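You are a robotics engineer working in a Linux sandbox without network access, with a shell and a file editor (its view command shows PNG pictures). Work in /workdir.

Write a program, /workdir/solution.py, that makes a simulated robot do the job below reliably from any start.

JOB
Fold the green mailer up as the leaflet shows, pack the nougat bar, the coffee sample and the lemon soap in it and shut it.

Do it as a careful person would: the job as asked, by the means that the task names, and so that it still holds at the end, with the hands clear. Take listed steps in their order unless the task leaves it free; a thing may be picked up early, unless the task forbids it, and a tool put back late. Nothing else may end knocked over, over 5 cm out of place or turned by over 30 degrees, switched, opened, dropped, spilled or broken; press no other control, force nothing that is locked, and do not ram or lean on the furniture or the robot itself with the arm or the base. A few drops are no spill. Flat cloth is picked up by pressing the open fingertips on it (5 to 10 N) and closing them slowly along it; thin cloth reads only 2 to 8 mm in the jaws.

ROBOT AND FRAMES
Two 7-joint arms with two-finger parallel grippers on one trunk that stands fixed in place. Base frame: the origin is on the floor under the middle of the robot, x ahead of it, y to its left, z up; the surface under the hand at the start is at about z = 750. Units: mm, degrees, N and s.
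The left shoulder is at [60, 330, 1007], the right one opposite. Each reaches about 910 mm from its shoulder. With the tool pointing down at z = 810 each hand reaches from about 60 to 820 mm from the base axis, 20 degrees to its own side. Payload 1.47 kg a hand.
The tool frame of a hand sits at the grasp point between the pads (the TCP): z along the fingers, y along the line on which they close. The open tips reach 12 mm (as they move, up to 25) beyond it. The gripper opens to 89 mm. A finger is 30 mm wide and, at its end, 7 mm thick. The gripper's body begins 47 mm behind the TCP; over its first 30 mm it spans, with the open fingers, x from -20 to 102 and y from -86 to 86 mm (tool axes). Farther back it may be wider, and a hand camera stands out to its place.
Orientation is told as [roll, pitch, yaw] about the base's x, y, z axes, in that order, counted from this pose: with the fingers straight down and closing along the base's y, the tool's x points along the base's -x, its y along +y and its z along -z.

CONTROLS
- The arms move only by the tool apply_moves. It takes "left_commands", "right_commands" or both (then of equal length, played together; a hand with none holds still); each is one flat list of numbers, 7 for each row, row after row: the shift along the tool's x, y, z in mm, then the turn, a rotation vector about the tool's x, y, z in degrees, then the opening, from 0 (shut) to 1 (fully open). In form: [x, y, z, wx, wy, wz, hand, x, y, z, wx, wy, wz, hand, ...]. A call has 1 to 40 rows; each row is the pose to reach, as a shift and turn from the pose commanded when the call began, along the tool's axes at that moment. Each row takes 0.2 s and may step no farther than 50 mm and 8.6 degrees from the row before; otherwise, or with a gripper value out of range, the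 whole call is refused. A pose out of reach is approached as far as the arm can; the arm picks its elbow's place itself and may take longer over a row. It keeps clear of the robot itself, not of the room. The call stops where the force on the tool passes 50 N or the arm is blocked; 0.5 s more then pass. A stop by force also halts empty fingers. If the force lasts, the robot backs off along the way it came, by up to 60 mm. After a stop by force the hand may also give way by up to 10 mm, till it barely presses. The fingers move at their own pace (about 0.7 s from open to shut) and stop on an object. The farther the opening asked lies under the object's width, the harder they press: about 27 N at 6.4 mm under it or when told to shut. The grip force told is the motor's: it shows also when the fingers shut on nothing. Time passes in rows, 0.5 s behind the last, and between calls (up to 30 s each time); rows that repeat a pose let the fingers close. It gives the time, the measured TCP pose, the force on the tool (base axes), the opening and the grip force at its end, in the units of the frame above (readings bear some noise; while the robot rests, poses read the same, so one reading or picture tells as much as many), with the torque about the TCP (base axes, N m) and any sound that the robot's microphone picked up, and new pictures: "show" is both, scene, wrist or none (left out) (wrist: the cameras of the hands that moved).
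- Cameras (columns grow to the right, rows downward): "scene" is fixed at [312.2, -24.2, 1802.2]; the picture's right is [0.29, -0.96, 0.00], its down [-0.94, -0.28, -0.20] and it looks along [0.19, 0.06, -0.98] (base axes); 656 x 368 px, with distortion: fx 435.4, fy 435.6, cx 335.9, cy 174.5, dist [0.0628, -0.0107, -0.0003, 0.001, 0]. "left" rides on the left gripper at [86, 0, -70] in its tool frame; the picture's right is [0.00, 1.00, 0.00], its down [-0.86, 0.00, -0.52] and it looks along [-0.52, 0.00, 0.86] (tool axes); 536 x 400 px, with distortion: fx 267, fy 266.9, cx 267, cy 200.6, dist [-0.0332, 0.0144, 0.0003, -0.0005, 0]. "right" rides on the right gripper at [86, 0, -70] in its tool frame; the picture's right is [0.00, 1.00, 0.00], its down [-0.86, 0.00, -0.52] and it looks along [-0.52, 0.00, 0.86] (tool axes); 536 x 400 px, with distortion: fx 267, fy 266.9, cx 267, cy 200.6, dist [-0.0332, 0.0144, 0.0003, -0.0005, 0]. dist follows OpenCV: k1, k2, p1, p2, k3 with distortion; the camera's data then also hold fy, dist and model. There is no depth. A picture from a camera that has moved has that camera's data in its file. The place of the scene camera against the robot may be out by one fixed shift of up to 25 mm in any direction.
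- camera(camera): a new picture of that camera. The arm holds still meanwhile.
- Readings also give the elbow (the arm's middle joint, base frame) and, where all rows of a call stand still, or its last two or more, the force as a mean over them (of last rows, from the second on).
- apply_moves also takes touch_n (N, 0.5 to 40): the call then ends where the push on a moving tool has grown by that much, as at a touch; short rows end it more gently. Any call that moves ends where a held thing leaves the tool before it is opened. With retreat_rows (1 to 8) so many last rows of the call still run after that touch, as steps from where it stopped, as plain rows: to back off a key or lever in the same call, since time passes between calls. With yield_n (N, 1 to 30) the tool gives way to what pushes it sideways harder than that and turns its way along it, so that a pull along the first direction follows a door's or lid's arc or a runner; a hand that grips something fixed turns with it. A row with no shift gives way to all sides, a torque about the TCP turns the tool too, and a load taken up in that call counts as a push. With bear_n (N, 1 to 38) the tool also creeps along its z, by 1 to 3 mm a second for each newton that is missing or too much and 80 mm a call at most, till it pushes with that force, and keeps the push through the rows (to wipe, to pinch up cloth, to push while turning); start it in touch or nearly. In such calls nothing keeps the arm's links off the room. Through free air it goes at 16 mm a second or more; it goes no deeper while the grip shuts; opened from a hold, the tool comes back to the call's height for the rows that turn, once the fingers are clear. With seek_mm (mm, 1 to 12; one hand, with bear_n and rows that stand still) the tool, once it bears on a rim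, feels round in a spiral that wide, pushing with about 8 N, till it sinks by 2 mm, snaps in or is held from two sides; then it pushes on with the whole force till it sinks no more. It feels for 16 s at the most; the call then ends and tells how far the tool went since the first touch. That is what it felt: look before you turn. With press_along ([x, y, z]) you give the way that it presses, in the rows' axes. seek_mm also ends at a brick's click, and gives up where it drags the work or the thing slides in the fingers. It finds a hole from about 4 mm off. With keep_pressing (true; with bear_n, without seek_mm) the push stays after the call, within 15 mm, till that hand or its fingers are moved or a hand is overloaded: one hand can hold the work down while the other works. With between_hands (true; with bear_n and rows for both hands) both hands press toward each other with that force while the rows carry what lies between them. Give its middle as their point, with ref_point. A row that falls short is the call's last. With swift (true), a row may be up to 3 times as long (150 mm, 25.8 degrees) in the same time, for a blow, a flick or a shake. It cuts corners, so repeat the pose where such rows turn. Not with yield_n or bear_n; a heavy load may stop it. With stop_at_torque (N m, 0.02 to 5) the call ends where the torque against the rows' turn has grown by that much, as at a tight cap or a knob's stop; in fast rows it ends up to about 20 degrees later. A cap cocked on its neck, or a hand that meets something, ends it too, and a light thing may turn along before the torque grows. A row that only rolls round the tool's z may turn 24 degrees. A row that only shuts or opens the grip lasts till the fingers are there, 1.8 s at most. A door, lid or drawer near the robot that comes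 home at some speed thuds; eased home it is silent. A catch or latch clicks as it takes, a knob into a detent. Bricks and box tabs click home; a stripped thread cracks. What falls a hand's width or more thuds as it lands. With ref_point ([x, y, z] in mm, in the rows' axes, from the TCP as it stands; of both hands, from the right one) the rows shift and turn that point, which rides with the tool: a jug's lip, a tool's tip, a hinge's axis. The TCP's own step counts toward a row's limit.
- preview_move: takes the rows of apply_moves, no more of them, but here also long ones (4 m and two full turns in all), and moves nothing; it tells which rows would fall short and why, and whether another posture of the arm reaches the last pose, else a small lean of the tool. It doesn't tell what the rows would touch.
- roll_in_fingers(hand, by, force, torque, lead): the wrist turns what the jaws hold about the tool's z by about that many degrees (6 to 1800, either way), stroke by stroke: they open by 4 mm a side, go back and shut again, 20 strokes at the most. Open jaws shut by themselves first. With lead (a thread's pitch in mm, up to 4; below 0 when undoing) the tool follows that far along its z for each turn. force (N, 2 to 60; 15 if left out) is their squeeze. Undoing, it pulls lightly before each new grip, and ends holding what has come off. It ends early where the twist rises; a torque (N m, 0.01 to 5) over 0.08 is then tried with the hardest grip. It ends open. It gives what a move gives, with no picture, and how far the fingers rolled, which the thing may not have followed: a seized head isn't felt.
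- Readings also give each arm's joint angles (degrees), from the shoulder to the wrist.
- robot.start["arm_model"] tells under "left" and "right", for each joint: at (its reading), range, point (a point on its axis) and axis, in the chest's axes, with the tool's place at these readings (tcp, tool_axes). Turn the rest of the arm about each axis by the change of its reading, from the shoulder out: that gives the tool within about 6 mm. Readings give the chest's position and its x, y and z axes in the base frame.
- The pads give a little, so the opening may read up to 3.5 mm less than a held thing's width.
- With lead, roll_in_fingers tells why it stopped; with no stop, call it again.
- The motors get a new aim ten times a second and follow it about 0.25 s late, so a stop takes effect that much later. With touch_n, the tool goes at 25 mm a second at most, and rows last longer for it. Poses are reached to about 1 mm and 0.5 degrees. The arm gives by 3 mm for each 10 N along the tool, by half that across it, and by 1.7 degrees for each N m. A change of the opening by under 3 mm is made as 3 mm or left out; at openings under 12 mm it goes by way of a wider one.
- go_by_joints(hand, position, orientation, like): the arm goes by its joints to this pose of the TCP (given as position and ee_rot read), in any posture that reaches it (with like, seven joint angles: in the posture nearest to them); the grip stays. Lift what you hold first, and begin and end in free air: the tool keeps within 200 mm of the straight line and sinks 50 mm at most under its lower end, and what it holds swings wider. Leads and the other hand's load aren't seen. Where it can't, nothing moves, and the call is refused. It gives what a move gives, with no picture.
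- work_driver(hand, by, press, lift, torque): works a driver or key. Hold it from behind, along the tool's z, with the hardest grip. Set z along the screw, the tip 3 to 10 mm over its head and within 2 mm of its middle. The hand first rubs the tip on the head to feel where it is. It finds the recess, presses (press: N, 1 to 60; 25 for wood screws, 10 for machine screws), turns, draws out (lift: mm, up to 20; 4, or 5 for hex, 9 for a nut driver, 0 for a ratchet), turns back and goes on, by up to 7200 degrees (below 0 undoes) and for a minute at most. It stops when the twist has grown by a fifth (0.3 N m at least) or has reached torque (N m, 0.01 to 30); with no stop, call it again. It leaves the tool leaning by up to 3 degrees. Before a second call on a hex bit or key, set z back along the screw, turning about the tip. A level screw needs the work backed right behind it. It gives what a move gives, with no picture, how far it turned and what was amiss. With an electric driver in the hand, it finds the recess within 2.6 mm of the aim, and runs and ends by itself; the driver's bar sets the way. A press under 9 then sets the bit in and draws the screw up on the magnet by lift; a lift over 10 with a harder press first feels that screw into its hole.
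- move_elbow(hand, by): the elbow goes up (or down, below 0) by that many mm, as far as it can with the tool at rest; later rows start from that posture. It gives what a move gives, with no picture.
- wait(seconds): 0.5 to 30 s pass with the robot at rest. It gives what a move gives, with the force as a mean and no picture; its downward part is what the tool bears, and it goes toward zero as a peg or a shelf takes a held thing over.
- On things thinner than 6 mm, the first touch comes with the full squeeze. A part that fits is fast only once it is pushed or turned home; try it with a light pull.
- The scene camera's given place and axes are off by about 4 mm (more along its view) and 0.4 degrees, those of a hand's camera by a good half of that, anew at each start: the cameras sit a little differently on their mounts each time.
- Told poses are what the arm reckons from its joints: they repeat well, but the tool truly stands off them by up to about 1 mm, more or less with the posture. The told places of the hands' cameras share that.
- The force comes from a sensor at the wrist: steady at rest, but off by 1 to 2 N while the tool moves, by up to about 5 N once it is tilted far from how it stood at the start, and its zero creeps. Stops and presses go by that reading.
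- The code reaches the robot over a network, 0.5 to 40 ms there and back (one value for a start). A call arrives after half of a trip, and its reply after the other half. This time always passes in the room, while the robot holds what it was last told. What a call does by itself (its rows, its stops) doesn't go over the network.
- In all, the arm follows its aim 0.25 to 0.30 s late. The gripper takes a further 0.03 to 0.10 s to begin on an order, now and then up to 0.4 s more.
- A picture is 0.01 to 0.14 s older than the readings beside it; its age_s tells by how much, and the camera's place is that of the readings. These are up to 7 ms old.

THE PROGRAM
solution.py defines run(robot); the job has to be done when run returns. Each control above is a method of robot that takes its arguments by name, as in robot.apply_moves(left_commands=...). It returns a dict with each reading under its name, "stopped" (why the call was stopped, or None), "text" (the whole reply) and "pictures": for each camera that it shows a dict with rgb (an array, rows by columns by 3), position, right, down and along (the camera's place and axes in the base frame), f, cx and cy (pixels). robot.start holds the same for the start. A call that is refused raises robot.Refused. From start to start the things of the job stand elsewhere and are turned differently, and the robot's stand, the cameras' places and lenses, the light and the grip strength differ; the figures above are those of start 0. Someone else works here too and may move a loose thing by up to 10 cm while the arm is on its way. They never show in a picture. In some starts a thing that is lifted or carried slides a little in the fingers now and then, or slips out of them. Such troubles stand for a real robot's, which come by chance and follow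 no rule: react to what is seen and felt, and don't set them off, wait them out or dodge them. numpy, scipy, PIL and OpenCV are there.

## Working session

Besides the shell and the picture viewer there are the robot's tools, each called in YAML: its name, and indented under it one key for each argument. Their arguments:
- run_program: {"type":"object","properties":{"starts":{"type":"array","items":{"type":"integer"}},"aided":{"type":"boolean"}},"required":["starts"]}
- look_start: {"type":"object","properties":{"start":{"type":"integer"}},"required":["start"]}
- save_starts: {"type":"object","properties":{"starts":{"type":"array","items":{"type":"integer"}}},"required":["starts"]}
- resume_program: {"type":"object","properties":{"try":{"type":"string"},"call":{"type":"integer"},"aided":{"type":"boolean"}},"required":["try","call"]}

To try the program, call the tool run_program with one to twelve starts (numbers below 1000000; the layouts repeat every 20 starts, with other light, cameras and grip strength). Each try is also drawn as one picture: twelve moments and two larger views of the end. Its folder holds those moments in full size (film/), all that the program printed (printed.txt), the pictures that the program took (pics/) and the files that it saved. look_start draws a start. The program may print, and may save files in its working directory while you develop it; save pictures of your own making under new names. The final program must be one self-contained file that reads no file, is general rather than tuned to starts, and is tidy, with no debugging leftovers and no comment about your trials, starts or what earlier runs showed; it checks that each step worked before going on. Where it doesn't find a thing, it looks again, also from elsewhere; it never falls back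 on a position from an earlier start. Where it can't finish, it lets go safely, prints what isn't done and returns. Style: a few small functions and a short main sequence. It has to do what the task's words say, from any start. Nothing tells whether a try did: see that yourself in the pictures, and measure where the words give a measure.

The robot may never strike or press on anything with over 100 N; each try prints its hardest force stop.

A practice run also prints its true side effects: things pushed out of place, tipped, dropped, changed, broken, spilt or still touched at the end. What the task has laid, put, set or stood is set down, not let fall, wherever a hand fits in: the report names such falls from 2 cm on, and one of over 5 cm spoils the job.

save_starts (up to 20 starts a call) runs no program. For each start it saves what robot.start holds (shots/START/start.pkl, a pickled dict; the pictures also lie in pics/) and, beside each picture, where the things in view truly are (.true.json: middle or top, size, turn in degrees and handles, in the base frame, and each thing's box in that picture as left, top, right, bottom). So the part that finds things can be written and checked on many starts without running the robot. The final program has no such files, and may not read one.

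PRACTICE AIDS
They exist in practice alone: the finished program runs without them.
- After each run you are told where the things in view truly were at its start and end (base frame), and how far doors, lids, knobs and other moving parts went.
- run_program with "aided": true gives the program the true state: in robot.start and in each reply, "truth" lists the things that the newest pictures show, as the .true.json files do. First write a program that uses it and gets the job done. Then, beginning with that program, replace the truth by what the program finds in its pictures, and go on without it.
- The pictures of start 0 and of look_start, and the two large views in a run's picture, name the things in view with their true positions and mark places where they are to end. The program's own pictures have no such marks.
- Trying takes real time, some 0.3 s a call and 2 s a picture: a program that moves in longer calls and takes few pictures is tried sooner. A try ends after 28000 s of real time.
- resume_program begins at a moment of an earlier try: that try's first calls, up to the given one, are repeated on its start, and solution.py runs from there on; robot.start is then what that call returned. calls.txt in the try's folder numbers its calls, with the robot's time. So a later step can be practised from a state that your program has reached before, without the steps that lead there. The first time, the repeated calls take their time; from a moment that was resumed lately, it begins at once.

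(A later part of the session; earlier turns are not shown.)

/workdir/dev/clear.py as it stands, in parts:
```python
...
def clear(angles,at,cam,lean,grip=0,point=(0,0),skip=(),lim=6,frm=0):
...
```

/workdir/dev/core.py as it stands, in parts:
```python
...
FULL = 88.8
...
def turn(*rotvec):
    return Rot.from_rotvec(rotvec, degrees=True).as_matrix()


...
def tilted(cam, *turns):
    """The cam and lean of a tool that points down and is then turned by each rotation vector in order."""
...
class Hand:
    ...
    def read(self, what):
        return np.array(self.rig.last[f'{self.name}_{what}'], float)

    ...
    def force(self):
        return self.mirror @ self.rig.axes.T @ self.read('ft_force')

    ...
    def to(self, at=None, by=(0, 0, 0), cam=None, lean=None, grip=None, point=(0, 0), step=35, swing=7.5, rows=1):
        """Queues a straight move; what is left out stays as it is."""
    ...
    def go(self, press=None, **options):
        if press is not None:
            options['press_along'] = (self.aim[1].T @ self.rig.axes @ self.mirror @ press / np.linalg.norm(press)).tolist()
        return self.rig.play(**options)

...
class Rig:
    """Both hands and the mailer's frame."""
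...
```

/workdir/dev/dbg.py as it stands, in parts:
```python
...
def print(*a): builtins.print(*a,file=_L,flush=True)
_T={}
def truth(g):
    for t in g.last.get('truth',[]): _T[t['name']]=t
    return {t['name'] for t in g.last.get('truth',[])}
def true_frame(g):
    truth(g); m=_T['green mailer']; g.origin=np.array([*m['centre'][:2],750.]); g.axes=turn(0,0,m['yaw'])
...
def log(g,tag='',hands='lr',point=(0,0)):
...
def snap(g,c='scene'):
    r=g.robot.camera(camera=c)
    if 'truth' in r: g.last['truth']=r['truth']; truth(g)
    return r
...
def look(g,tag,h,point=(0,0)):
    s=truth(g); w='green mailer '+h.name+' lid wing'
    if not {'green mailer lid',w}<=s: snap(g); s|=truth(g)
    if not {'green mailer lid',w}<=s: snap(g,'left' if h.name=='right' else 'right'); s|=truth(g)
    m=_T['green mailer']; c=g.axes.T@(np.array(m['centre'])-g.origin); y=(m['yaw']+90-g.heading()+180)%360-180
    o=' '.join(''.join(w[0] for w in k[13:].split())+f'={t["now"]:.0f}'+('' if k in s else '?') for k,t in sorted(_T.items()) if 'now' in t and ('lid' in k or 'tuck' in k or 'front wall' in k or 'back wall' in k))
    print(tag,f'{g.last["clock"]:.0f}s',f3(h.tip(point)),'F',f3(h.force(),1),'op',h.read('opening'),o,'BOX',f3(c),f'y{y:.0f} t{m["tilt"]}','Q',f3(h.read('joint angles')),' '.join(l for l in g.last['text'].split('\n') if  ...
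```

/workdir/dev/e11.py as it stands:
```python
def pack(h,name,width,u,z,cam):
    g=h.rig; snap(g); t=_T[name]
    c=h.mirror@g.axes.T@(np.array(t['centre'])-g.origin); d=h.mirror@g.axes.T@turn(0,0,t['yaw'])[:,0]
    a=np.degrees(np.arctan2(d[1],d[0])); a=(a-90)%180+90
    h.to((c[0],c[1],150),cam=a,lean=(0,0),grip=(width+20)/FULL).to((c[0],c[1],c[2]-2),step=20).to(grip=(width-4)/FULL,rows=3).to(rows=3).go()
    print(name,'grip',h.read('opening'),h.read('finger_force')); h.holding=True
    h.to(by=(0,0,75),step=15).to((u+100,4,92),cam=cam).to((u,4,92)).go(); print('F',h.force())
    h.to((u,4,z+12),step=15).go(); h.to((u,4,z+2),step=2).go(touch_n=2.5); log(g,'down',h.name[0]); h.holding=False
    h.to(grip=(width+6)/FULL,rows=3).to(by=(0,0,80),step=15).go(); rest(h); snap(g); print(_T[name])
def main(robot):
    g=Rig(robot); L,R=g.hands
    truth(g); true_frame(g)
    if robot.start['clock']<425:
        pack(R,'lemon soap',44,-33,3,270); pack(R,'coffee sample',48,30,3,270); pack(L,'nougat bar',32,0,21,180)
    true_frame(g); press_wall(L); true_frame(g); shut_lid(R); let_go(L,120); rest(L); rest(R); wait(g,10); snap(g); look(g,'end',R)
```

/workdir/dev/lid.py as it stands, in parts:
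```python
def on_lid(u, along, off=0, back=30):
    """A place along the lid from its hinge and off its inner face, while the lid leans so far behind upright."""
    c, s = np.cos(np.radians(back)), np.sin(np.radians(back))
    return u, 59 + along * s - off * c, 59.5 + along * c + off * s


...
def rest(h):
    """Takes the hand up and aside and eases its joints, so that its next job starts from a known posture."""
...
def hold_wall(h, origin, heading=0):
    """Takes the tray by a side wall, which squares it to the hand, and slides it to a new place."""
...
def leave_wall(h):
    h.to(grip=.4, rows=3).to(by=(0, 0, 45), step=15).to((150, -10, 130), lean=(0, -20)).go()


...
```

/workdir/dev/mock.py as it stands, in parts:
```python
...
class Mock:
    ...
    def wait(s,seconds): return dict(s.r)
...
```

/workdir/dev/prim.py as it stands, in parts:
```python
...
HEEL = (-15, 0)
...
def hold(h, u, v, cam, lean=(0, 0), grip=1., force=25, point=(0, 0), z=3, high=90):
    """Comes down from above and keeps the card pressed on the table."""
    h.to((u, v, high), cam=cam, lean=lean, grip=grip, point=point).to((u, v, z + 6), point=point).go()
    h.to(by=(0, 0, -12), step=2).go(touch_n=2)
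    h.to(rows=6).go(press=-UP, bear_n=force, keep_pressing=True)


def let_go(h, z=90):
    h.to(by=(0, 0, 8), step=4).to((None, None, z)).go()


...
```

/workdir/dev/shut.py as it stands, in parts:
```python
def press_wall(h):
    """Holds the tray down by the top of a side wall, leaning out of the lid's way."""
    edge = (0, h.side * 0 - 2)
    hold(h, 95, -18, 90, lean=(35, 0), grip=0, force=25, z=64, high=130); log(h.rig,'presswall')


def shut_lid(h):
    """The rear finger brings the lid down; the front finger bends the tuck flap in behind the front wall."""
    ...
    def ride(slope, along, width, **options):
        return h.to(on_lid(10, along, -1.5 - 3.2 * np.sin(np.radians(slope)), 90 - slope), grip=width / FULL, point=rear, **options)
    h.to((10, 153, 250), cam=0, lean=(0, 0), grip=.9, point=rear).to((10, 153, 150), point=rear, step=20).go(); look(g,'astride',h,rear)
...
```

View /workdir/start0/pics/000_scene.png

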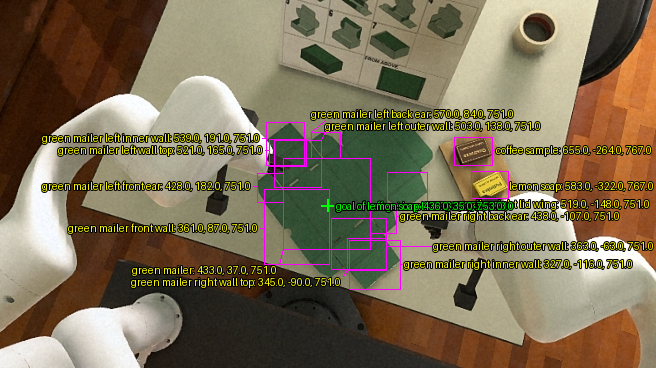

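View /workdir/runs/052_start19/film.png

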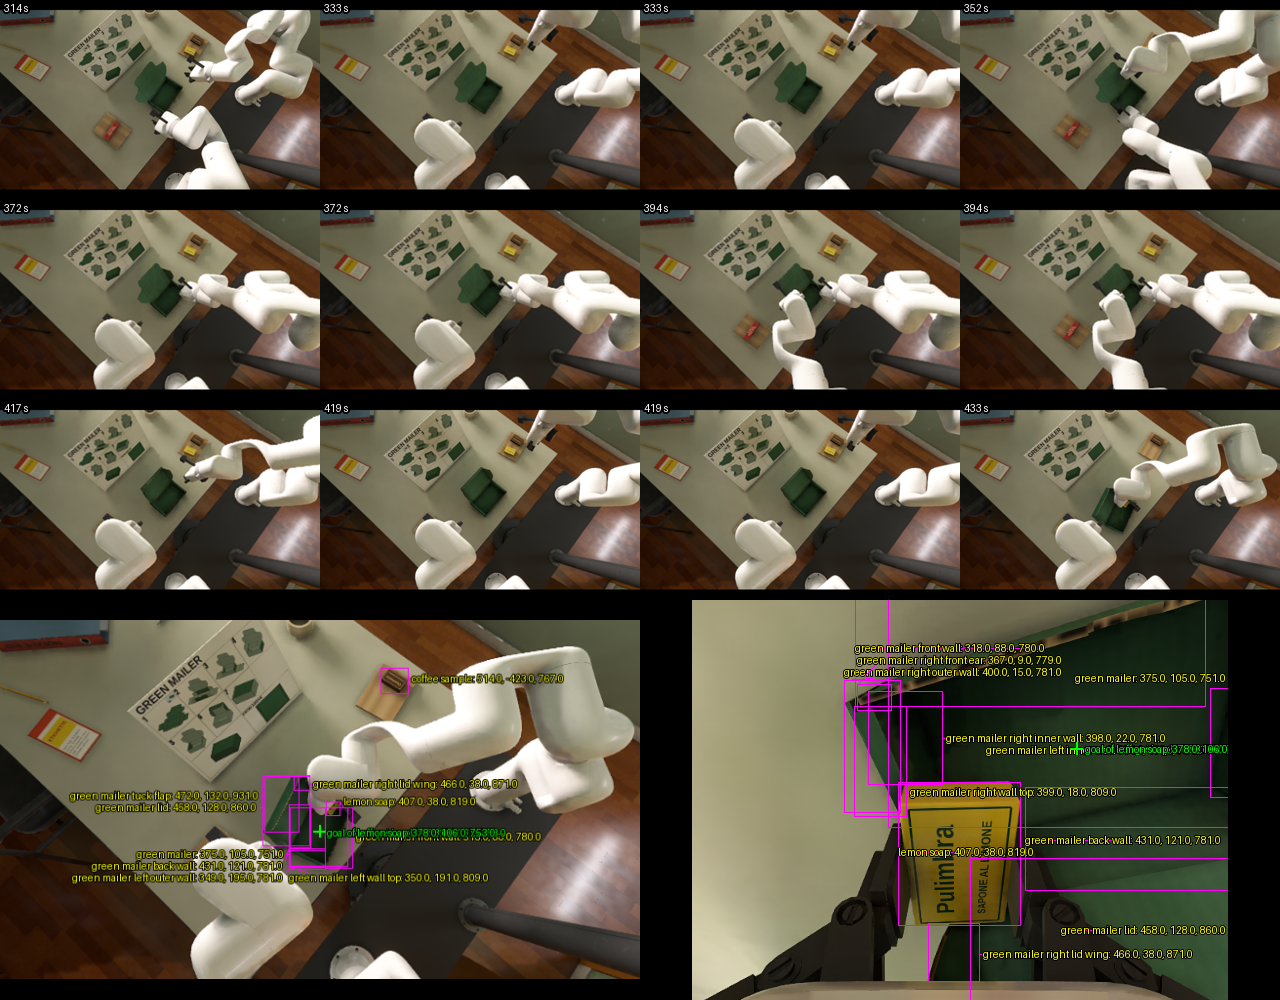

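```bash
cd /workdir && cat runs/052_start19/log.txt | cut -c1-400; tail -8 runs/052_start19/calls.txt | cut -c1-250
```

```text
lemon soap grip 44.0 18.8
F [-0.8  0.7 -1.6]
!! pack 540 432.9 stopped in row 6 (right hand): the force on the tool passed its limit at 66 N (the readings are from after the ['left_joint angles: [11.2, -31.9, 0.0, 128.5, -0.3, 83.3, 11.3]', 'right_joint angles: [52.7, 17.4, -6.2, 118.3, 1.6, 44.8, -134.1]', "right joints allow a turn about the tool's z of: [350.0, -40.0]"]
abort   433s |l 270.2 -31.4 300.1 F 0.4 0.8 0.3 |r -37.4 7.7 59.4 F 0.9 -0.8 3.7 | bw=90 fw=90 lfe=90? liw=88? llw=70? low=90? lwt=92 l=-29 rbe=90 rfe=90 riw=86 rlw=71 row=90 rwt=93 tf=64 BOX -105 -26 1 y16 t0 STOP:row 6 (right hand): the force on the tool passed  
158 418.5 s camera
159 419.2 s apply_moves
160 419.2 s camera
161 424.4 s apply_moves
162 431.1 s apply_moves
163 432.9 s apply_moves
164 432.9 s camera
165 432.9 s camera
```

```bash
cd /workdir && python3 - <<'E'
s=open('dev/e11.py').read()
s=s.replace("h.to(by=(0,0,75),step=15).to((u+100,4,92),cam=cam).to((u,4,92)).go(); print('F',h.force())","h.to(by=(0,0,75),step=15).to((200,-25,100),cam=cam).to((u,-25,100)).to((u,v,80),step=15).go(); print('F',h.force())")
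s=s.replace("def pack(h,name,width,u,z,cam):","def pack(h,name,width,u,v,z,cam):").replace("(u,4,z+12)","(u,v,z+12)").replace("(u,4,z+2)","(u,v,z+2)")
s=s.replace(".to(by=(0,0,80),step=15).go(); rest(h)",".to((u,v,80),step=15).to((u,-30,120)).to((150,-50,150)).go(); rest(h)")
s=s.replace("44,-33,3,270","44,-33,4,3,270").replace("48,30,3,270","48,30,4,3,270").replace("32,0,21,180","32,0,0,21,180")
open('dev/e11.py','w').write(s)
E
dev/B prim lid shut e11; cat dev/e11.py
python3 - <<'E'
exec(open('/workdir/dev/clear.py').read())
A={'front':90,'back':90,'lid':-30,'tuck':64,'wing':71,'front ear':90,'back ear':90,'outer':90,'top':90,'inner':90}
for at,cam,g in (((-33,4,10),270,50),((30,4,10),270,54),((30,-25,100),270,48),((90,-25,100),270,48),((0,0,28),180,38),((0,0,80),180,38),((90,-25,100),180,38)):
    print(at,cam,clear(A,at,cam,(0,0),g/FULL,skip=('base',),lim=12))
E
```

```text
def pack(h,name,width,u,v,z,cam):
    g=h.rig; snap(g); t=_T[name]
    c=h.mirror@g.axes.T@(np.array(t['centre'])-g.origin); d=h.mirror@g.axes.T@turn(0,0,t['yaw'])[:,0]
    a=np.degrees(np.arctan2(d[1],d[0])); a=(a-90)%180+90
    h.to((c[0],c[1],150),cam=a,lean=(0,0),grip=(width+20)/FULL).to((c[0],c[1],c[2]-2),step=20).to(grip=(width-4)/FULL,rows=3).to(rows=3).go()
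    print(name,'grip',h.read('opening'),h.read('finger_force')); h.holding=True
    h.to(by=(0,0,75),step=15).to((200,-25,100),cam=cam).to((u,-25,100)).to((u,v,80),step=15).go(); print('F',h.force())
    h.to((u,v,z+12),step=15).go(); h.to((u,v,z+2),step=2).go(touch_n=2.5); log(g,'down',h.name[0]); h.holding=False
    h.to(grip=(width+6)/FULL,rows=3).to((u,v,80),step=15).to((u,-30,120)).to((150,-50,150)).go(); rest(h); snap(g); print(_T[name])
def main(robot):
    g=Rig(robot); L,R=g.hands
    truth(g); true_frame(g)
    if robot.start['clock']<425:
        pack(R,'lemon soap',44,-33,4,3,270); pack(R,'coffee sample',48,30,4,3,270); pack(L,'nougat bar',32,0,0,21,180)
    true_frame(g); press_wall(L); true_frame(g); shut_lid(R); let_go(L,120); rest(L); rest(R); wait(g,10); snap(g); look(g,'end',R)
(-33, 4, 10) 270 left outer 8 @57; left top 3 @52; left inner 3 @52
(30, 4, 10) 270 right outer 9 @58; right top 4 @54; right inner 4 @54
(30, -25, 100) 270 
(90, -25, 100) 270 
(0, 0, 28) 180 lid 10 @73
(0, 0, 80) 180 
(90, -25, 100) 180 
```

resume_program:
  try: "051_start19"
  call: 159
  aided: true

```text
start 19: the program crashed; ended at 470 s after 17 calls; force stops 0; side effects: none; picture: runs/053_start19/film.png
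truly, at the start (base frame, mm): green mailer middle [435.0, 9.0, 751.0], turned -84.0 degrees; nougat bar middle [524.0, 352.0, 767.0], turned 99.0 degrees; green mailer inside top [439.0, 10.0, 753.0], turned -84.0 degrees; coffee sample middle [514.0, -423.0, 767.0], turned 5.0 degrees; lemon soap middle [499.0, -332.0, 767.0], turned 14.0 degrees; green mailer left outer wall middle [421.0, 131.0, 751.0], turned to -0.0 degrees (shut 90.0, open 0.0); green mailer left back ear middle [508.0, 134.0, 751.0], turned to 0.0 degrees (shut 90.0, open 0.0); green mailer left wall top middle [418.0, 163.0, 751.0], turned to 0.0 degrees (shut 90.0, open 0.0); green mailer left inner wall middle [414.0, 195.0, 751.0], turned to 0.0 degrees (shut 90.0, open 0.0); green mailer back wall middle [522.0, 19.0, 751.0], turned to -0.0 degrees (shut 90.0, open 0.0); green mailer left front ear middle [336.0, 115.0, 751.0], turned to -0.0 degrees (shut 90.0, open 0.0); green mailer front wall middle [348.0, 0.0, 751.0], turned to 0.0 degrees (shut 90.0, open 0.0); green mailer left lid wing middle [598.0, 131.0, 751.0], turned to 0.0 degrees (shut 90.0, open 0.0); green mailer lid middle [608.0, 28.0, 751.0], turned to -0.0 degrees (shut 90.0, open 0.0); green mailer right inner wall middle [455.0, -176.0, 751.0], turned to 0.0 degrees (shut 90.0, open 0.0); green mailer right outer wall middle [448.0, -112.0, 751.0], turned to -0.0 degrees (shut 90.0, open 0.0)
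truly, at the end (base frame, mm): green mailer middle [401.0, 0.0, 751.0], turned -90.0 degrees; green mailer inside top [405.0, 0.0, 753.0], turned -90.0 degrees; coffee sample middle [407.0, -30.0, 762.0], turned 180.0 degrees; lemon soap middle [404.0, 35.0, 762.0], turned 180.0 degrees; green mailer right lid wing middle [479.0, -89.0, 869.0], turned to 71.0 degrees (shut 90.0, open 0.0); green mailer left lid wing middle [479.0, 89.0, 869.0], turned to 70.8 degrees (shut 90.0, open 0.0); green mailer right wall top middle [401.0, -90.0, 810.0], turned to 89.3 degrees (shut 90.0, open 0.0); green mailer left wall top middle [401.0, 90.0, 809.0], turned to 91.7 degrees (shut 90.0, open 0.0); green mailer tuck flap middle [517.0, 0.0, 924.0], turned to 63.8 degrees (shut 90.0, open 0.0); green mailer right outer wall middle [401.0, -94.0, 781.0], turned to 89.5 degrees (shut 90.0, open 0.0); green mailer right front ear middle [368.0, -90.0, 779.0], turned to 89.5 degrees (shut 90.0, open 0.0); green mailer left outer wall middle [401.0, 93.0, 781.0], turned to 89.5 degrees (shut 90.0, open 0.0); green mailer right inner wall middle [401.0, -86.0, 781.0], turned to 90.0 degrees (shut 90.0, open 0.0); green mailer left front ear middle [368.0, 90.0, 779.0], turned to 89.5 degrees (shut 90.0, open 0.0); green mailer left inner wall middle [401.0, 86.0, 781.0], turned to 87.6 degrees (shut 90.0, open 0.0); right sample board middle [507.0, -379.0, 754.0], turned 9.0 degrees
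truly, parts that move: green mailer left outer wall turns from 90 (shut) to 0 (open) degrees: -0 at the start, -0 to 89.5 on the way, 89.5 at the end; green mailer left back ear turns from 90 (shut) to 0 (open) degrees: 0 at the start, 0 to 0 on the way, 0 at the end; green mailer left wall top turns from 90 (shut) to 0 (open) degrees: 0 at the start, 0 to 91.7 on the way, 91.7 at the end; green mailer left inner wall turns from 90 (shut) to 0 (open) degrees: 0 at the start, 0 to 87.6 on the way, 87.6 at the end; green mailer back wall turns from 90 (shut) to 0 (open) degrees: -0 at the start, -0 to 89.9 on the way, 89.9 at the end; green mailer left front ear turns from 90 (shut) to 0 (open) degrees: -0 at the start, -0 to 89.5 on the way, 89.5 at the end; green mailer front wall turns from 90 (shut) to 0 (open) degrees: 0 at the start, 0 to 89.7 on the way, 89.7 at the end; green mailer left lid wing turns from 90 (shut) to 0 (open) degrees: 0 at the start, 0 to 70.8 on the way, 70.8 at the end
Traceback (most recent call last):
  File "solution.py", line 223, in run
    try: main(robot)
         ~~~~^^^^^^^
  File "solution.py", line 546, in main
    pack(R,'lemon soap',44,-33,4,3,270); pack(R,'coffee sample',48,30,4,3,270); pack(L,'nougat bar',32,0,0,21,180)
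                                                                                ~~~~^^^^^^^^^^^^^^^^^^^^^^^^^^^^^^
  File "solution.py", line 534, in pack
    g=h.rig; snap(g); t=_T[name]
                        ~~^^^^^^
KeyError: 'nougat bar'
```

```bash
cd /workdir && dev/L 260
```

```text
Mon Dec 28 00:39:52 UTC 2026
/workdir/runs/053_start19
lemon soap grip 44.0 18.9
F [-0.6  0.3 -1. ]
down    435s |r -32.0 3.3 8.9 F -0.5 0.7 -0.7 | bw=90 fw=90 lfe=90 liw=88 llw=71 low=90 lwt=92 l=-37 rfe=90 riw=90 rlw=71? row=90 rwt=89 tf=64? STOP:row 5 (right hand): the force on the tool changed 
rest0 right [ 10.8 -31.5   0.  128.4   0.2  83.2  10.8] 445.4
{'name': 'lemon soap', 'centre': [404.0, 32.0, 762.0], 'size': [68.0, 44.0, 18.0], 'yaw': 180.0, 'tilt': 0, 'foot_top_z': [753.0, 771.0]}
coffee sample grip 47.6 9.8
F [-0.6  0.5 -0.8]
down    461s |r 29.9 4.8 8.6 F -0.7 0.7 -0.2 | bw=90 fw=90 lfe=90 liw=88 llw=71? low=90 lwt=92 l=-37 rfe=90 riw=90 rlw=71 row=90 rwt=89 tf=64? STOP:row 5 (right hand): the force on the tool changed 
rest0 right [-12.  -33.7  16.6 128.8   9.3  83.6   1.1] 470.2
{'name': 'coffee sample', 'centre': [407.0, -30.0, 762.0], 'size': [75.0, 48.0, 18.0], 'yaw': 180.0, 'tilt': 0, 'foot_top_z': [753.0, 771.0]}
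```

```bash
cd /workdir && tail -4 runs/053_start19/calls.txt && python3 - <<'E'
s=open('dev/e11.py').read()
s=s.replace("g=h.rig; snap(g); t=_T[name]","g=h.rig; snap(g); snap(g,h.name); t=_T.get(name,dict(centre=[524,352,767],yaw=99))")
s=s.replace("""pack(R,'lemon soap',44,-33,4,3,270); pack(R,'coffee sample',48,30,4,3,270); pack(L""","""pack(R,'lemon soap',44,-33,4,3,270); pack(R,'coffee sample',48,30,4,3,270)
    if robot.start['clock']<475: pack(L""").replace("truth(g); true_frame(g)","snap(g); truth(g); true_frame(g)")
open('dev/e11.py','w').write(s)
E
dev/B prim lid shut e11; n=$(grep apply_moves runs/053_start19/calls.txt | tail -1 | cut -d' ' -f1); echo $n
```

```text
173 464.8 s apply_moves
174 470.2 s apply_moves
175 470.2 s camera
176 470.2 s camera
174
```

resume_program:
  try: "053_start19"
  call: 174
  aided: true

```text
start 19: the program ran to its end; ended at 550 s after 39 calls; force stops 0; side effects: none; picture: runs/054_start19/film.png
truly, at the start (base frame, mm): green mailer middle [435.0, 9.0, 751.0], turned -84.0 degrees; nougat bar middle [524.0, 352.0, 767.0], turned 99.0 degrees; green mailer inside top [439.0, 10.0, 753.0], turned -84.0 degrees; coffee sample middle [514.0, -423.0, 767.0], turned 5.0 degrees; lemon soap middle [499.0, -332.0, 767.0], turned 14.0 degrees; green mailer left outer wall middle [421.0, 131.0, 751.0], turned to -0.0 degrees (shut 90.0, open 0.0); green mailer left back ear middle [508.0, 134.0, 751.0], turned to 0.0 degrees (shut 90.0, open 0.0); green mailer left wall top middle [418.0, 163.0, 751.0], turned to 0.0 degrees (shut 90.0, open 0.0); green mailer left inner wall middle [414.0, 195.0, 751.0], turned to 0.0 degrees (shut 90.0, open 0.0); green mailer back wall middle [522.0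, 19.0, 751.0], turned to -0.0 degrees (shut 90.0, open 0.0); green mailer left front ear middle [336.0, 115.0, 751.0], turned to -0.0 degrees (shut 90.0, open 0.0); green mailer front wall middle [348.0, 0.0, 751.0], turned to 0.0 degrees (shut 90.0, open 0.0); green mailer left lid wing middle [598.0, 131.0, 751.0], turned to 0.0 degrees (shut 90.0, open 0.0); green mailer lid middle [608.0, 28.0, 751.0], turned to -0.0 degrees (shut 90.0, open 0.0); green mailer right inner wall middle [455.0, -176.0, 751.0], turned to 0.0 degrees (shut 90.0, open 0.0); green mailer right outer wall middle [448.0, -112.0, 751.0], turned to -0.0 degrees (shut 90.0, open 0.0)
truly, at the end (base frame, mm): green mailer middle [432.0, -26.0, 751.0], turned -84.0 degrees; nougat bar middle [473.0, -24.0, 780.0], turned 96.0 degrees; green mailer inside top [436.0, -26.0, 753.0], turned -84.0 degrees; coffee sample middle [455.0, -54.0, 762.0], turned -174.0 degrees; lemon soap middle [452.0, 8.0, 762.0], turned -174.0 degrees; green mailer right lid wing middle [485.0, -110.0, 870.0], turned to 71.1 degrees (shut 90.0, open 0.0); green mailer tuck flap middle [479.0, -21.0, 938.0], turned to 61.6 degrees (shut 90.0, open 0.0); green mailer left lid wing middle [467.0, 67.0, 870.0], turned to 70.7 degrees (shut 90.0, open 0.0); green mailer right wall top middle [441.0, -116.0, 810.0], turned to 88.6 degrees (shut 90.0, open 0.0); green mailer right front ear middle [408.0, -119.0, 779.0], turned to 89.5 degrees (shut 90.0, open 0.0); green mailer right outer wall middle [441.0, -119.0, 781.0], turned to 89.5 degrees (shut 90.0, open 0.0); green mailer right inner wall middle [440.0, -112.0, 781.0], turned to 90.7 degrees (shut 90.0, open 0.0); green mailer left wall top middle [423.0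, 64.0, 810.0], turned to 89.5 degrees (shut 90.0, open 0.0); green mailer lid middle [496.0, -20.0, 867.0], turned to -4.2 degrees (shut 90.0, open 0.0); green mailer left outer wall middle [423.0, 67.0, 781.0], turned to 89.5 degrees (shut 90.0, open 0.0); right sample board middle [507.0, -379.0, 754.0], turned 9.0 degrees
truly, parts that move: green mailer left outer wall turns from 90 (shut) to 0 (open) degrees: -0 at the start, -0 to 90.4 on the way, 89.5 at the end; green mailer left back ear turns from 90 (shut) to 0 (open) degrees: 0 at the start, 0 to 0 on the way, 0 at the end; green mailer left wall top turns from 90 (shut) to 0 (open) degrees: 0 at the start, 0 to 91.7 on the way, 89.5 at the end; green mailer left inner wall turns from 90 (shut) to 0 (open) degrees: 0 at the start, 0 to 89.9 on the way, 89.8 at the end; green mailer back wall turns from 90 (shut) to 0 (open) degrees: -0 at the start, -0 to 91.3 on the way, 89.4 at the end; green mailer left front ear turns from 90 (shut) to 0 (open) degrees: -0 at the start, -0 to 90 on the way, 89.5 at the end; green mailer front wall turns from 90 (shut) to 0 (open) degrees: 0 at the start, 0 to 89.7 on the way, 89.7 at the end; green mailer left lid wing turns from 90 (shut) to 0 (open) degrees: 0 at the start, 0 to 71.7 on the way, 70.7 at the end
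```

```bash
cd /workdir && dev/L 220
```

```text
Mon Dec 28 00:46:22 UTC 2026
/workdir/runs/054_start19
nougat bar grip 31.2 10.6
F [0.1 0.4 0. ]
down    484s |l -0.3 0.4 28.1 F -0.0 0.4 0.4 | bw=90 fw=90 lfe=90 liw=88 llw=71? low=90 lwt=92 l=-37 rfe=90 riw=90 rlw=71 row=90 rwt=89 tf=64? STOP:row 5 (left hand): the force on the tool changed  
rest0 left [  7.5 -32.    2.5 128.4   1.4  83.5   9.6] 490.7
{'name': 'nougat bar', 'centre': [401.0, -1.0, 780.0], 'size': [105.0, 32.0, 18.0], 'yaw': 90.0, 'tilt': 0, 'foot_top_z': [771.0, 789.0]}
presswall497s |l 94.6 -17.4 45.6 F 4.6 -8.2 25.4 |r 270.9 -31.1 304.8 F -0.8 0.4 -0.7 | bw=90 fw=90 lfe=90 liw=88 llw=71 low=90 lwt=91 l=-36 rfe=90? riw=90 rlw=71? row=90? rwt=89 tf=64 BOX 5 1 1 y0 t0 
astride 501s 10 152 149 F -0.5 0.5 -0.3 op 78.4 bw=90 fw=90 llw=71 l=-36 rlw=71 tf=64 BOX 0 0 1 y0 t0 Q -4 24 45 102 -19 62 138 
fwd 503s 10 100 149 F -0.6 1.0 -0.1 op 78.4 bw=91 fw=90 llw=71 l=-20 rlw=71 tf=64 BOX 0 0 1 y0 t0 Q -6 15 48 113 -13 58 138 
psi70 507s 10 95 146 F -0.7 0.7 -0.8 op 75.2 bw=91 fw=90 llw=71 l=-8 rlw=71 tf=64 BOX 0 0 1 y0 t0 Q -8 15 50 113 -14 58 138 
psi62 508s 10 107 141 F -0.8 0.2 -0.8 op 75.2 bw=91 fw=90 llw=71 l=-11 rlw=71 tf=64 BOX 0 0 1 y0 t0 Q -7 18 49 111 -16 58 139 
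psi55 510s 10 116 135 F -1.7 0.2 0.2 op 75.2 bw=91 fw=90 llw=71 l=-16 rlw=71 tf=73 BOX 0 0 1 y0 t0 Q -6 20 47 110 -17 58 139 
psi48 511s 10 125 126 F -1.5 0.0 1.0 op 75.2 bw=90 fw=90 llw=71 l=-21 rlw=71 tf=85 BOX 0 0 1 y0 t0 Q -5 22 46 109 -19 57 139 
psi40 512s 10 134 117 F -1.1 -0.1 1.4 op 75.2 bw=90 fw=90 llw=71 l=-27 rlw=71 tf=96 BOX 0 0 1 y0 t0 Q -4 24 45 108 -20 57 140 
psi30 513s 10 143 104 F -1.5 0.0 1.7 op 75.2 bw=90 fw=90 llw=71 l=-33 rlw=71 tf=110 BOX 0 0 1 y0 t0 Q -3 27 44 106 -22 56 140 
over 514s 10 131 97 F -0.8 -0.1 1.3 op 60.8 bw=90 fw=90 llw=71 l=-33 rlw=71 tf=114 BOX 0 0 1 y0 t0 Q -3 26 44 108 -22 55 140 
tuck 517s 11 108 85 F 0.5 3.2 6.4 op 61.2 bw=91 fw=90 llw=71 l=-38 rlw=71 tf=127 BOX -0 -26 1 y0 t0 Q -4 23 44 114 -21 51 142 
24 518s 11 109 80 F 0.2 2.4 7.2 op 61.2 bw=91 fw=90 llw=71 l=-42 rlw=71 tf=130 BOX -0 -31 1 y0 t0 Q -3 24 44 113 -21 51 142 
17 519s 11 112 79 F 3.0 0.9 15.9 op 62.0 bw=90 fw=90 llw=71 l=-42 rlw=71 tf=131 BOX -0 -31 2 y0 t0 Q -4 26 45 112 -22 52 142 
10 521s 10 127 74 F 1.9 1.2 11.6 op 74.1 bw=89 fw=90 llw=71 l=-38 rlw=71 tf=136 BOX -0 -34 9 y0 t8 Q -3 27 44 111 -24 51 142 
3 524s 11 154 62 F 0.3 1.2 1.0 op 59.2 bw=89 fw=90 llw=71 l=4 rlw=71 tf=126 BOX -0 -13 44 y0 t46 Q -1 33 40 104 -26 53 141 
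press5 526s 10 155 60 F -0.9 2.3 3.5 op 59.6 bw=89 fw=90 llw=71 l=6 rlw=71 tf=127 BOX -0 -13 45 y0 t49 Q -0 33 40 104 -26 53 141 
press12 527s 10 154 43 F -1.6 1.3 1.5 op 59.6 bw=89 fw=90? llw=71 l=25 rlw=71 tf=126 BOX 1 -7 56 y0 t69 Q 0 35 39 104 -27 51 142 
press20 529s 10 158 25 F 0.1 3.2 9.4 op 63.6 bw=89 fw=90? llw=72 l=28 rlw=72 tf=125 BOX -0 -1 59 y0 t81 Q 1 37 38 103 -27 50 141 
up 532s 9 156 52 F -1.4 0.6 -0.1 op 59.2 bw=89 fw=90? llw=71 l=10 rlw=71 tf=118 BOX 1 -13 52 y0 t61 Q 0 34 39 103 -25 53 140 
up 533s 10 155 151 F -0.9 -0.3 -0.7 op 59.2 bw=89 fw=90 llw=71 l=-8 rlw=71 tf=65 BOX 5 17 14 y3 t12 Q -1 26 42 97 -17 66 135 
rest0 left [  7.8 -31.5   2.2 128.1   1.3  83.5   9.4] 536.7
rest0 right [-14.9 -34.1  18.7 128.6  10.3  84.1  -0.4] 540.0
end 550s 265 -32 300 F -1.2 0.3 -0.9 op 59.2 bw=89? fw=90? llw=71 l=-4 rlw=71 tf=62 BOX 21 30 1 y6 t0 Q -15 -34 19 129 10 84 -0 
```

```bash
cd /workdir && grep -n "49[01]\.\|48[5-9]\." runs/054_start19/calls.txt; python3 - <<'E'
s=open('dev/shut.py').read()
s=s.replace("90 - slope), grip","slope - 90), grip")
s=s.replace("""    edge = (0, h.side * 0 - 2)
    hold(h, 95, -18, 90, lean=(35, 0), grip=0, force=25, z=64, high=130); log(h.rig,'presswall')""","""    hold(h, 89, -5, 0, lean=(22, 0), grip=.55, force=25, point=HEEL, z=65, high=130); log(h.rig,'presswall',h.name[0],HEEL)""")
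open('dev/shut.py','w').write(s)
s=open('dev/e11.py').read()
s=s.replace("press_wall(L)","L.to((170,-20,130),cam=0).go(); press_wall(L)")
open('dev/e11.py','w').write(s)
E
dev/B prim lid shut e11
python3 - <<'E'
exec(open('/workdir/dev/clear.py').read())
A={'front':90,'back':90,'lid':-30,'tuck':64,'wing':71,'front ear':90,'back ear':90,'outer':90,'top':90,'inner':90}
for lid in(-37,-10,20,40,60,70,80,90):
    A['lid']=lid; print(lid,clear(A,(89,-5,63),0,(22,0),.55,(-15,0),skip=('base','top','inner','outer','ear'),lim=12))
E
```

```text
182:182 487.6 s apply_moves
183:183 490.7 s apply_moves
184:184 490.7 s camera
-37 right wing 10 @67
-10 right wing 7 @27
20 right wing 0 @8
40 right wing -1 @4
60 lid 11 @12; right wing -1 pen4 @4
70 lid 9 @4; right wing -1 @4
80 lid 8 @4; right wing 4 @4
90 lid 10 @4; right wing 10 @4
```

```bash
cd /workdir && python3 - <<'E'
s=open('dev/shut.py').read()
s=s.replace("hold(h, 89, -5, 0, lean=(22, 0), grip=.55,","hold(h, 90.5, -24, 0, lean=(24, 0), grip=.48,")
open('dev/shut.py','w').write(s)
E
dev/B prim lid shut e11
```

```text
(no output)
```

resume_program:
  try: "054_start19"
  call: 183
  aided: true

```text
start 19: the program ran to its end; ended at 520 s after 19 calls; force stops 1, the hardest at 52 N; side effects: sample box lid is still touched; sample box flap is still touched; sample box left side is still touched; sample box does not stay where it was left; sample coffee does not stay where it was left; picture: runs/055_start19/film.png
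truly, at the start (base frame, mm): green mailer middle [435.0, 9.0, 751.0], turned -84.0 degrees; nougat bar middle [524.0, 352.0, 767.0], turned 99.0 degrees; green mailer inside top [439.0, 10.0, 753.0], turned -84.0 degrees; coffee sample middle [514.0, -423.0, 767.0], turned 5.0 degrees; lemon soap middle [499.0, -332.0, 767.0], turned 14.0 degrees; green mailer left outer wall middle [421.0, 131.0, 751.0], turned to -0.0 degrees (shut 90.0, open 0.0); green mailer left back ear middle [508.0, 134.0, 751.0], turned to 0.0 degrees (shut 90.0, open 0.0); green mailer left wall top middle [418.0, 163.0, 751.0], turned to 0.0 degrees (shut 90.0, open 0.0); green mailer left inner wall middle [414.0, 195.0, 751.0], turned to 0.0 degrees (shut 90.0, open 0.0); green mailer back wall middle [522.0, 19.0, 751.0], turned to -0.0 degrees (shut 90.0, open 0.0); green mailer left front ear middle [336.0, 115.0, 751.0], turned to -0.0 degrees (shut 90.0, open 0.0); green mailer front wall middle [348.0, 0.0, 751.0], turned to 0.0 degrees (shut 90.0, open 0.0); green mailer left lid wing middle [598.0, 131.0, 751.0], turned to 0.0 degrees (shut 90.0, open 0.0); green mailer lid middle [608.0, 28.0, 751.0], turned to -0.0 degrees (shut 90.0, open 0.0); green mailer right inner wall middle [455.0, -176.0, 751.0], turned to 0.0 degrees (shut 90.0, open 0.0); green mailer right outer wall middle [448.0, -112.0, 751.0], turned to -0.0 degrees (shut 90.0, open 0.0)
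truly, at the end (base frame, mm): green mailer middle [362.0, -4.0, 756.0], turned -103.0 degrees; nougat bar middle [365.0, -6.0, 784.0], turned 76.0 degrees; green mailer inside top [366.0, -5.0, 757.0], turned -103.0 degrees; coffee sample middle [362.0, -36.0, 766.0], turned 166.0 degrees; lemon soap middle [375.0, 25.0, 766.0], turned 166.0 degrees; green mailer lid middle [409.0, -15.0, 864.0], turned to 21.4 degrees (shut 90.0, open 0.0); green mailer tuck flap middle [376.0, -8.0, 901.0], turned to 119.9 degrees (shut 90.0, open 0.0); green mailer left outer wall middle [386.0, 86.0, 785.0], turned to 90.4 degrees (shut 90.0, open 0.0); green mailer left wall top middle [387.0, 82.0, 813.0], turned to 93.1 degrees (shut 90.0, open 0.0); green mailer left lid wing middle [413.0, 79.0, 860.0], turned to 59.3 degrees (shut 90.0, open 0.0); green mailer right lid wing middle [370.0, -100.0, 860.0], turned to 63.9 degrees (shut 90.0, open 0.0); green mailer back wall middle [422.0, -18.0, 780.0], turned to 88.7 degrees (shut 90.0, open 0.0); green mailer right wall top middle [345.0, -93.0, 813.0], turned to 93.6 degrees (shut 90.0, open 0.0); green mailer front wall middle [307.0, 9.0, 788.0], turned to 89.7 degrees (shut 90.0, open 0.0); green mailer right inner wall middle [344.0, -89.0, 785.0], turned to 85.6 degrees (shut 90.0, open 0.0); green mailer right back ear middle [376.0, -100.0, 781.0], turned to 89.5 degrees (shut 90.0, open 0.0)
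truly, parts that move: green mailer left outer wall turns from 90 (shut) to 0 (open) degrees: -0 at the start, -0 to 90.4 on the way, 90.4 at the end; green mailer left back ear turns from 90 (shut) to 0 (open) degrees: 0 at the start, 0 to 0 on the way, 0 at the end; green mailer left wall top turns from 90 (shut) to 0 (open) degrees: 0 at the start, 0 to 96.1 on the way, 93.1 at the end; green mailer left inner wall turns from 90 (shut) to 0 (open) degrees: 0 at the start, 0 to 87.6 on the way, 86.1 at the end; green mailer back wall turns from 90 (shut) to 0 (open) degrees: -0 at the start, -0 to 91.4 on the way, 88.7 at the end; green mailer left front ear turns from 90 (shut) to 0 (open) degrees: -0 at the start, -0 to -0 on the way, -0 at the end; green mailer front wall turns from 90 (shut) to 0 (open) degrees: 0 at the start, 0 to 89.7 on the way, 89.7 at the end; green mailer left lid wing turns from 90 (shut) to 0 (open) degrees: 0 at the start, 0 to 70.8 on the way, 59.3 at the end
```

```bash
cd /workdir && dev/L 200
```

```text
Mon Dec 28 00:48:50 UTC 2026
/workdir/runs/055_start19
presswall500s |l 89.3 -22.5 60.6 F 1.1 -5.5 22.9 | bw=90 fw=90 liw=88 llw=71 low=90 lwt=92 l=-37 rfe=90 riw=90 rlw=71? row=90? rwt=89 tf=64 
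astride 504s 10 152 149 F -0.8 0.3 -0.5 op 78.4 bw=90 fw=90 llw=71 l=-37 rlw=71 tf=64 BOX 0 0 1 y0 t0 Q -3 25 45 101 -19 62 138 
fwd 506s 10 99 150 F -1.2 0.9 -0.5 op 78.4 bw=91 fw=90 llw=71 l=-20 rlw=71 tf=64 BOX 0 0 1 y0 t0 Q -6 15 48 112 -13 58 138 
psi70 509s 10 31 150 F -0.6 1.4 -0.8 op 75.6 bw=91 fw=90 llw=71 l=17 rlw=71 tf=64 BOX 1 -0 1 y0 t0 Q -7 2 51 124 -2 55 136 
psi62 510s 10 20 146 F -0.1 3.6 -0.4 op 76.0 bw=91 fw=90 llw=70 l=24 rlw=71 tf=64 BOX 1 -0 2 y0 t0 Q -6 0 51 126 -0 53 135 
psi55 511s 12 13 144 F 2.4 6.2 5.0 op 77.1 bw=91 fw=90 llw=68 l=27 rlw=72 tf=64 BOX 2 -3 2 y-2 t0 Q -6 -2 52 128 1 52 135 
psi48 512s 13 7 142 F 6.7 7.7 10.7 op 79.2 bw=91 fw=90 llw=65 l=28 rlw=71 tf=64 BOX 4 -8 2 y-5 t0 Q -6 -3 52 130 2 51 136 
psi40 514s 13 3 140 F 9.9 10.8 19.9 op 81.2 bw=91? fw=90 llw=62 l=29 rlw=69 tf=64 BOX 5 -11 2 y-7 t0 Q -5 -5 52 132 3 48 136 
psi30 516s 8 -12 123 F 3.1 7.8 17.9 op 79.2 bw=91 fw=90 llw=60 l=28 rlw=64 tf=64 BOX 7 -41 2 y-13 t0 Q -4 -4 52 134 4 46 136 
over 518s 10 -3 116 F 5.3 -0.5 23.7 op 78.8 bw=91 fw=90 llw=60 l=24 rlw=64 tf=83 BOX 7 -41 1 y-13 t0 Q -4 -3 52 136 1 43 138 
tuck 519s 15 22 103 F 18.3 -5.8 43.4 op 69.2 bw=86 fw=90 llw=59 l=30 rlw=64 tf=112 BOX 5 -39 9 y-13 t7 Q -5 4 50 132 -8 43 141 
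!! shut_lid 524 520.4 stopped in row 3 (right hand): the force on the tool passed its limit at 52 N (the readings are from after the ['left_joint angles: [5.3, -0.9, 23.7, 152.1, 53.2, 26.5, 71.3]', '
abort   520s |l 107.4 -23.4 30.1 F 3.2 1.7 -0.1 |r 13.8 -14.8 101.3 F 4.0 -2.2 8.5 | bw=89 fw=90 liw=86 llw=59 low=90 lwt=93 l=21 rfe=90? riw=86 rlw=64 row=90? rwt=94 tf=120 BOX 4 -39 6 y-13 t4 STOP:r
```

```bash
cd /workdir
cat >> dev/lid.py <<'E'


def squeeze_wing(h):
    """Forks the lid's edge from behind and squeezes the wing nearly flat on the lid, so that it keeps a right angle."""
    g = h.rig
    def pose(u, off, swing, width):
        return dict(at=on_lid(u, 64, off, 27), point=(15, 1), grip=width / FULL, **tilted(180, (0, 55, 0), (0, 0, swing), (-27, 0, 0)))
    h.to(**pose(170, -30, 15, 46)).to(**pose(110, -45, 32, 46)).to(**pose(72, -36, 32, 46), step=15).to(**pose(72, -5, 32, 46), step=6).go(); look(g,'behind',h,(15,1))
    h.to(**pose(60, -5, 14, 36), swing=3).go(); look(g,'in',h,(15,1))
    h.to(**pose(56, -5, 0, 30), swing=3).go(); look(g,'in',h,(15,1))
    h.to(**pose(56, -5, 0, 13), rows=4).to(rows=3).go(); look(g,'squeeze',h,(15,1))
    h.to(**pose(60, -5, 0, 34), rows=4).to(**pose(100, -8, 10, 40), step=8).to(**pose(160, -10, 10, 40)).go(); look(g,'off',h,(15,1))
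E
cat > dev/e12.py <<'E'
def pack(h,name,width,u,v,z,cam):
    g=h.rig; snap(g); snap(g,h.name); t=_T.get(name,dict(centre=[524,352,767],yaw=99))
    c=h.mirror@g.axes.T@(np.array(t['centre'])-g.origin); d=h.mirror@g.axes.T@turn(0,0,t['yaw'])[:,0]
    a=np.degrees(np.arctan2(d[1],d[0])); a=(a-90)%180+90
    h.to((c[0],c[1],150),cam=a,lean=(0,0),grip=(width+20)/FULL).to((c[0],c[1],c[2]-2),step=20).to(grip=(width-4)/FULL,rows=3).to(rows=3).go()
    h.holding=True
    h.to(by=(0,0,75),step=15).to((200,-25,100),cam=cam).to((u,-25,100)).to((u,v,80),step=15)
    h.to((u,v,z+12),step=15).go(); h.to((u,v,z+2),step=2).go(touch_n=2.5); h.holding=False
    h.to(grip=(width+6)/FULL,rows=3).to((u,v,80),step=15).to((u,-30,120)).to((150,-50,150)).go(); rest(h)
def main(robot):
    g=Rig(robot); L,R=g.hands
    snap(g); truth(g); true_frame(g); t0=robot.start['clock']; o=np.array([400.,0,750])
    if t0<425:
        hold_wall(L,o); squeeze_wing(R); rest(R); leave_wall(L); rest(L)
        hold_wall(R,o); squeeze_wing(L); rest(L); leave_wall(R); rest(R); snap(g); true_frame(g)
        pack(R,'lemon soap',44,-33,4,3,270); pack(R,'coffee sample',48,30,4,3,270); pack(L,'nougat bar',32,0,0,21,180); print('packed',g.last['clock'])
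    snap(g); true_frame(g); L.to((170,-20,130),cam=0).go(); press_wall(L); true_frame(g); shut_lid(R); let_go(L,120); rest(L); rest(R); wait(g,10); snap(g); look(g,'end',R)
E
sed -i "s/; print('rest0'.*//; s/; print('rest',.*//" dev/lid.py
dev/B prim lid shut e12
python3 - <<'E'
exec(open('/workdir/dev/clear.py').read()); exec(open('/workdir/dev/lid.py').read())
A={'front':90,'back':90,'lid':-27,'tuck':0,'wing':71,'front ear':90,'back ear':90,'outer':90,'top':90,'inner':90}
def pose(u, off, swing, width):
    return dict(at=on_lid(u, 64, off, 27), point=(15, 1), grip=width / FULL, **tilted(180, (0, 55, 0), (0, 0, swing), (-27, 0, 0)))
for a,w,l in (((170,-30,15,46),71,-37),((110,-45,32,46),71,-37),((72,-36,32,46),71,-37),((72,-20,32,46),71,-37),((72,-5,32,46),71,-27),((60,-5,14,36),110,-27),((56,-5,0,30),130,-27),((56,-5,0,13),158,-27)):
    A['wing']=w; A['lid']=l; p=pose(*a); print(a,np.round(p['at']),round(p['cam']),np.round(p['lean']),clear(A,p['at'],p['cam'],p['lean'],p['grip'],p['point'],lim=10))
E
sed -n 1,200p dev/mock.py | head -80
```

```text
(170, -30, 15, 46) [170. 115. 103.] 181 [57. 32.] 
(110, -45, 32, 46) [110. 128.  96.] 199 [52. 49.] 
(72, -36, 32, 46) [ 72. 120. 100.] 199 [52. 49.] right wing 10 @0
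(72, -20, 32, 46) [ 72. 106. 107.] 199 [52. 49.] lid 5 @0; right wing 5 @0
(72, -5, 32, 46) [ 72.  93. 114.] 199 [52. 49.] lid 2 @0; right wing 3 @0
(60, -5, 14, 36) [ 60.  93. 114.] 180 [57. 31.] lid 0 pen20 @0; right wing -1 pen20 @0
(56, -5, 0, 30) [ 56.  93. 114.] 166 [56. 18.] lid 1 pen15 @8; right wing -1 pen25 @0
(56, -5, 0, 13) [ 56.  93. 114.] 166 [56. 18.] lid -0 pen14 @12; right wing -1 pen18 @0
"""python3 dev/mock.py [start]: dry run of solution.py: hand-hand gap, table and reach warnings"""
import sys,pickle,os,json,glob
sys.path.insert(0,'/workdir/dev')
import numpy as np
from scipy.spatial.transform import Rotation as Rot
import ik
os.chdir('/tmp'); S={}; exec(open('/workdir/solution.py').read(),S)
D=np.diag([-1.,1,-1])
class Mock:
    Refused=Exception
    def __init__(s,n):
        s.start=pickle.load(open(f'/workdir/shots/{n}/start.pkl','rb')); s.r=dict(s.start); s.n=0
        T={}
        for f in glob.glob(f'/workdir/shots/{n}/pics/*.true.json'):
            t=json.load(open(f))
            for x in (t if isinstance(t,list) else t['things']): T[x['name']]=x
        s.r['truth']=s.start['truth']=list(T.values()); s.r['text']=''; s.r['stopped']=None
        s.P={h:[np.array(s.r[h+'_position']),Rot.from_euler('xyz',s.r[h+'_ee_rot'],degrees=True).as_matrix()@D,1.] for h in('left','right')}
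        s.q={h:s.r[h+'_joint angles'] for h in s.P}
    def apply_moves(s,**k):
        C={h:np.reshape(k[h+'_commands'],(-1,7)) for h in s.P if h+'_commands' in k}; P0={h:list(s.P[h]) for h in C}; s.n+=1
        W={'gap':99,'table':99,'reach':0,'margin':99}
        for h in C:
            d=np.diff(np.vstack([np.zeros(7),C[h]]),axis=0); Q=Rot.from_rotvec(np.vstack([np.zeros(3),C[h][:,3:6]]),degrees=True)
            if np.linalg.norm(d[:,:3],axis=1).max()>50 or np.degrees((Q[:-1].inv()*Q[1:]).magnitude()).max()>8.6: print('REFUSED',s.n)
        n=len(C[list(C)[0]])
        for i in range(n):
            for h in C:
                p,R,_=P0[h]; c=C[h][i]; s.P[h]=[p+R@c[:3],R@Rot.from_rotvec(c[3:6],degrees=True).as_matrix(),c[6]]
                if True:
                    s.q[h],e,_=ik.ik(h,*s.P[h][:2],s.q[h],n=15); W['reach']=max(W['reach'],e); lo,hi=np.array(ik.AM[h]['range']).T; W['margin']=min(W['margin'],np.minimum(s.q[h]-lo,hi-s.q[h]).min())
                    c=S['cloud'](*s.P[h]); far=(c-s.P[h][0])@s.P[h][1][:,2]<-15; W['table']=min(W['table'],c[far,2].min()-750)
            if i%2==0 or i==n-1: W['gap']=min(W['gap'],S['gap'](s.P['left'],s.P['right']))
        for h in C:
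            s.r[h+'_joint angles']=list(s.q[h]); s.r[h+'_position']=s.P[h][0].tolist(); s.r[h+'_ee_rot']=Rot.from_matrix(s.P[h][1]@D).as_euler('xyz',degrees=True).tolist(); s.r[h+'_opening']=s.P[h][2]*88.8
        if W['gap']<15 or W['table']<6 or W['reach']>2 or W['margin']<8:
            f=sys._getframe(1)
            while f.f_code.co_name in('play','go','_play2'): f=f.f_back
            print(s.n,f.f_code.co_name,open('/workdir/solution.py').read().split('\n')[f.f_lineno-1].strip()[:70],{k:round(v) for k,v in W.items()},[np.round(s.q[h]).astype(int).tolist() for h in C])
        s.r['stopped']='stopped in row 1: changed by as much' if 'touch_n' in k else None
        for h in C: s.r[h+'_ft_force']=(-k['bear_n']*(P0[h][1]@k.get('press_along',[0,0,1]))).tolist() if 'bear_n' in k else [0,0,0]
        return dict(s.r)
    def move_elbow(s,hand,by):
        q=np.array(s.q[hand],float); lo,hi=np.array(ik.AM[hand]['range']).T
        for i in range(120):
            P,Q,pts,ax=ik.fk(hand,q); n=np.linalg.svd(np.vstack([np.cross(ax,P-pts).T/300,ax.T]))[2][-1]
            dz=np.cross(ax[:3],pts[3]-pts[:3])[:,2]@n[:3]
            if abs(dz)<3: break
            q2=q+2*n*np.sign(dz*by)
            if (q2<lo).any() or (q2>hi).any(): break
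            q=ik.ik(hand,*s.P[hand][:2],q2)[0]
        s.q[hand]=q; s.r[hand+'_joint angles']=q.tolist(); return dict(s.r)
    def go_by_joints(s,hand,position,orientation,like):
        s.P[hand][:2]=np.array(position),Rot.from_euler('xyz',orientation,degrees=True).as_matrix()@D
        s.q[hand]=ik.follow(hand,*s.P[hand][:2],like)[0]; s.r[hand+'_joint angles']=s.q[hand].tolist(); s.r[hand+'_position']=list(position); s.r[hand+'_ee_rot']=list(orientation); return dict(s.r)
    def camera(s,camera): return {'pictures':s.start['pictures']}
    def wait(s,seconds): return dict(s.r)
S['look']=lambda *a:0
for n in sys.argv[1:] or [19]:
    m=Mock(n); S['run'](m); print('start',n,'calls',m.n)
```

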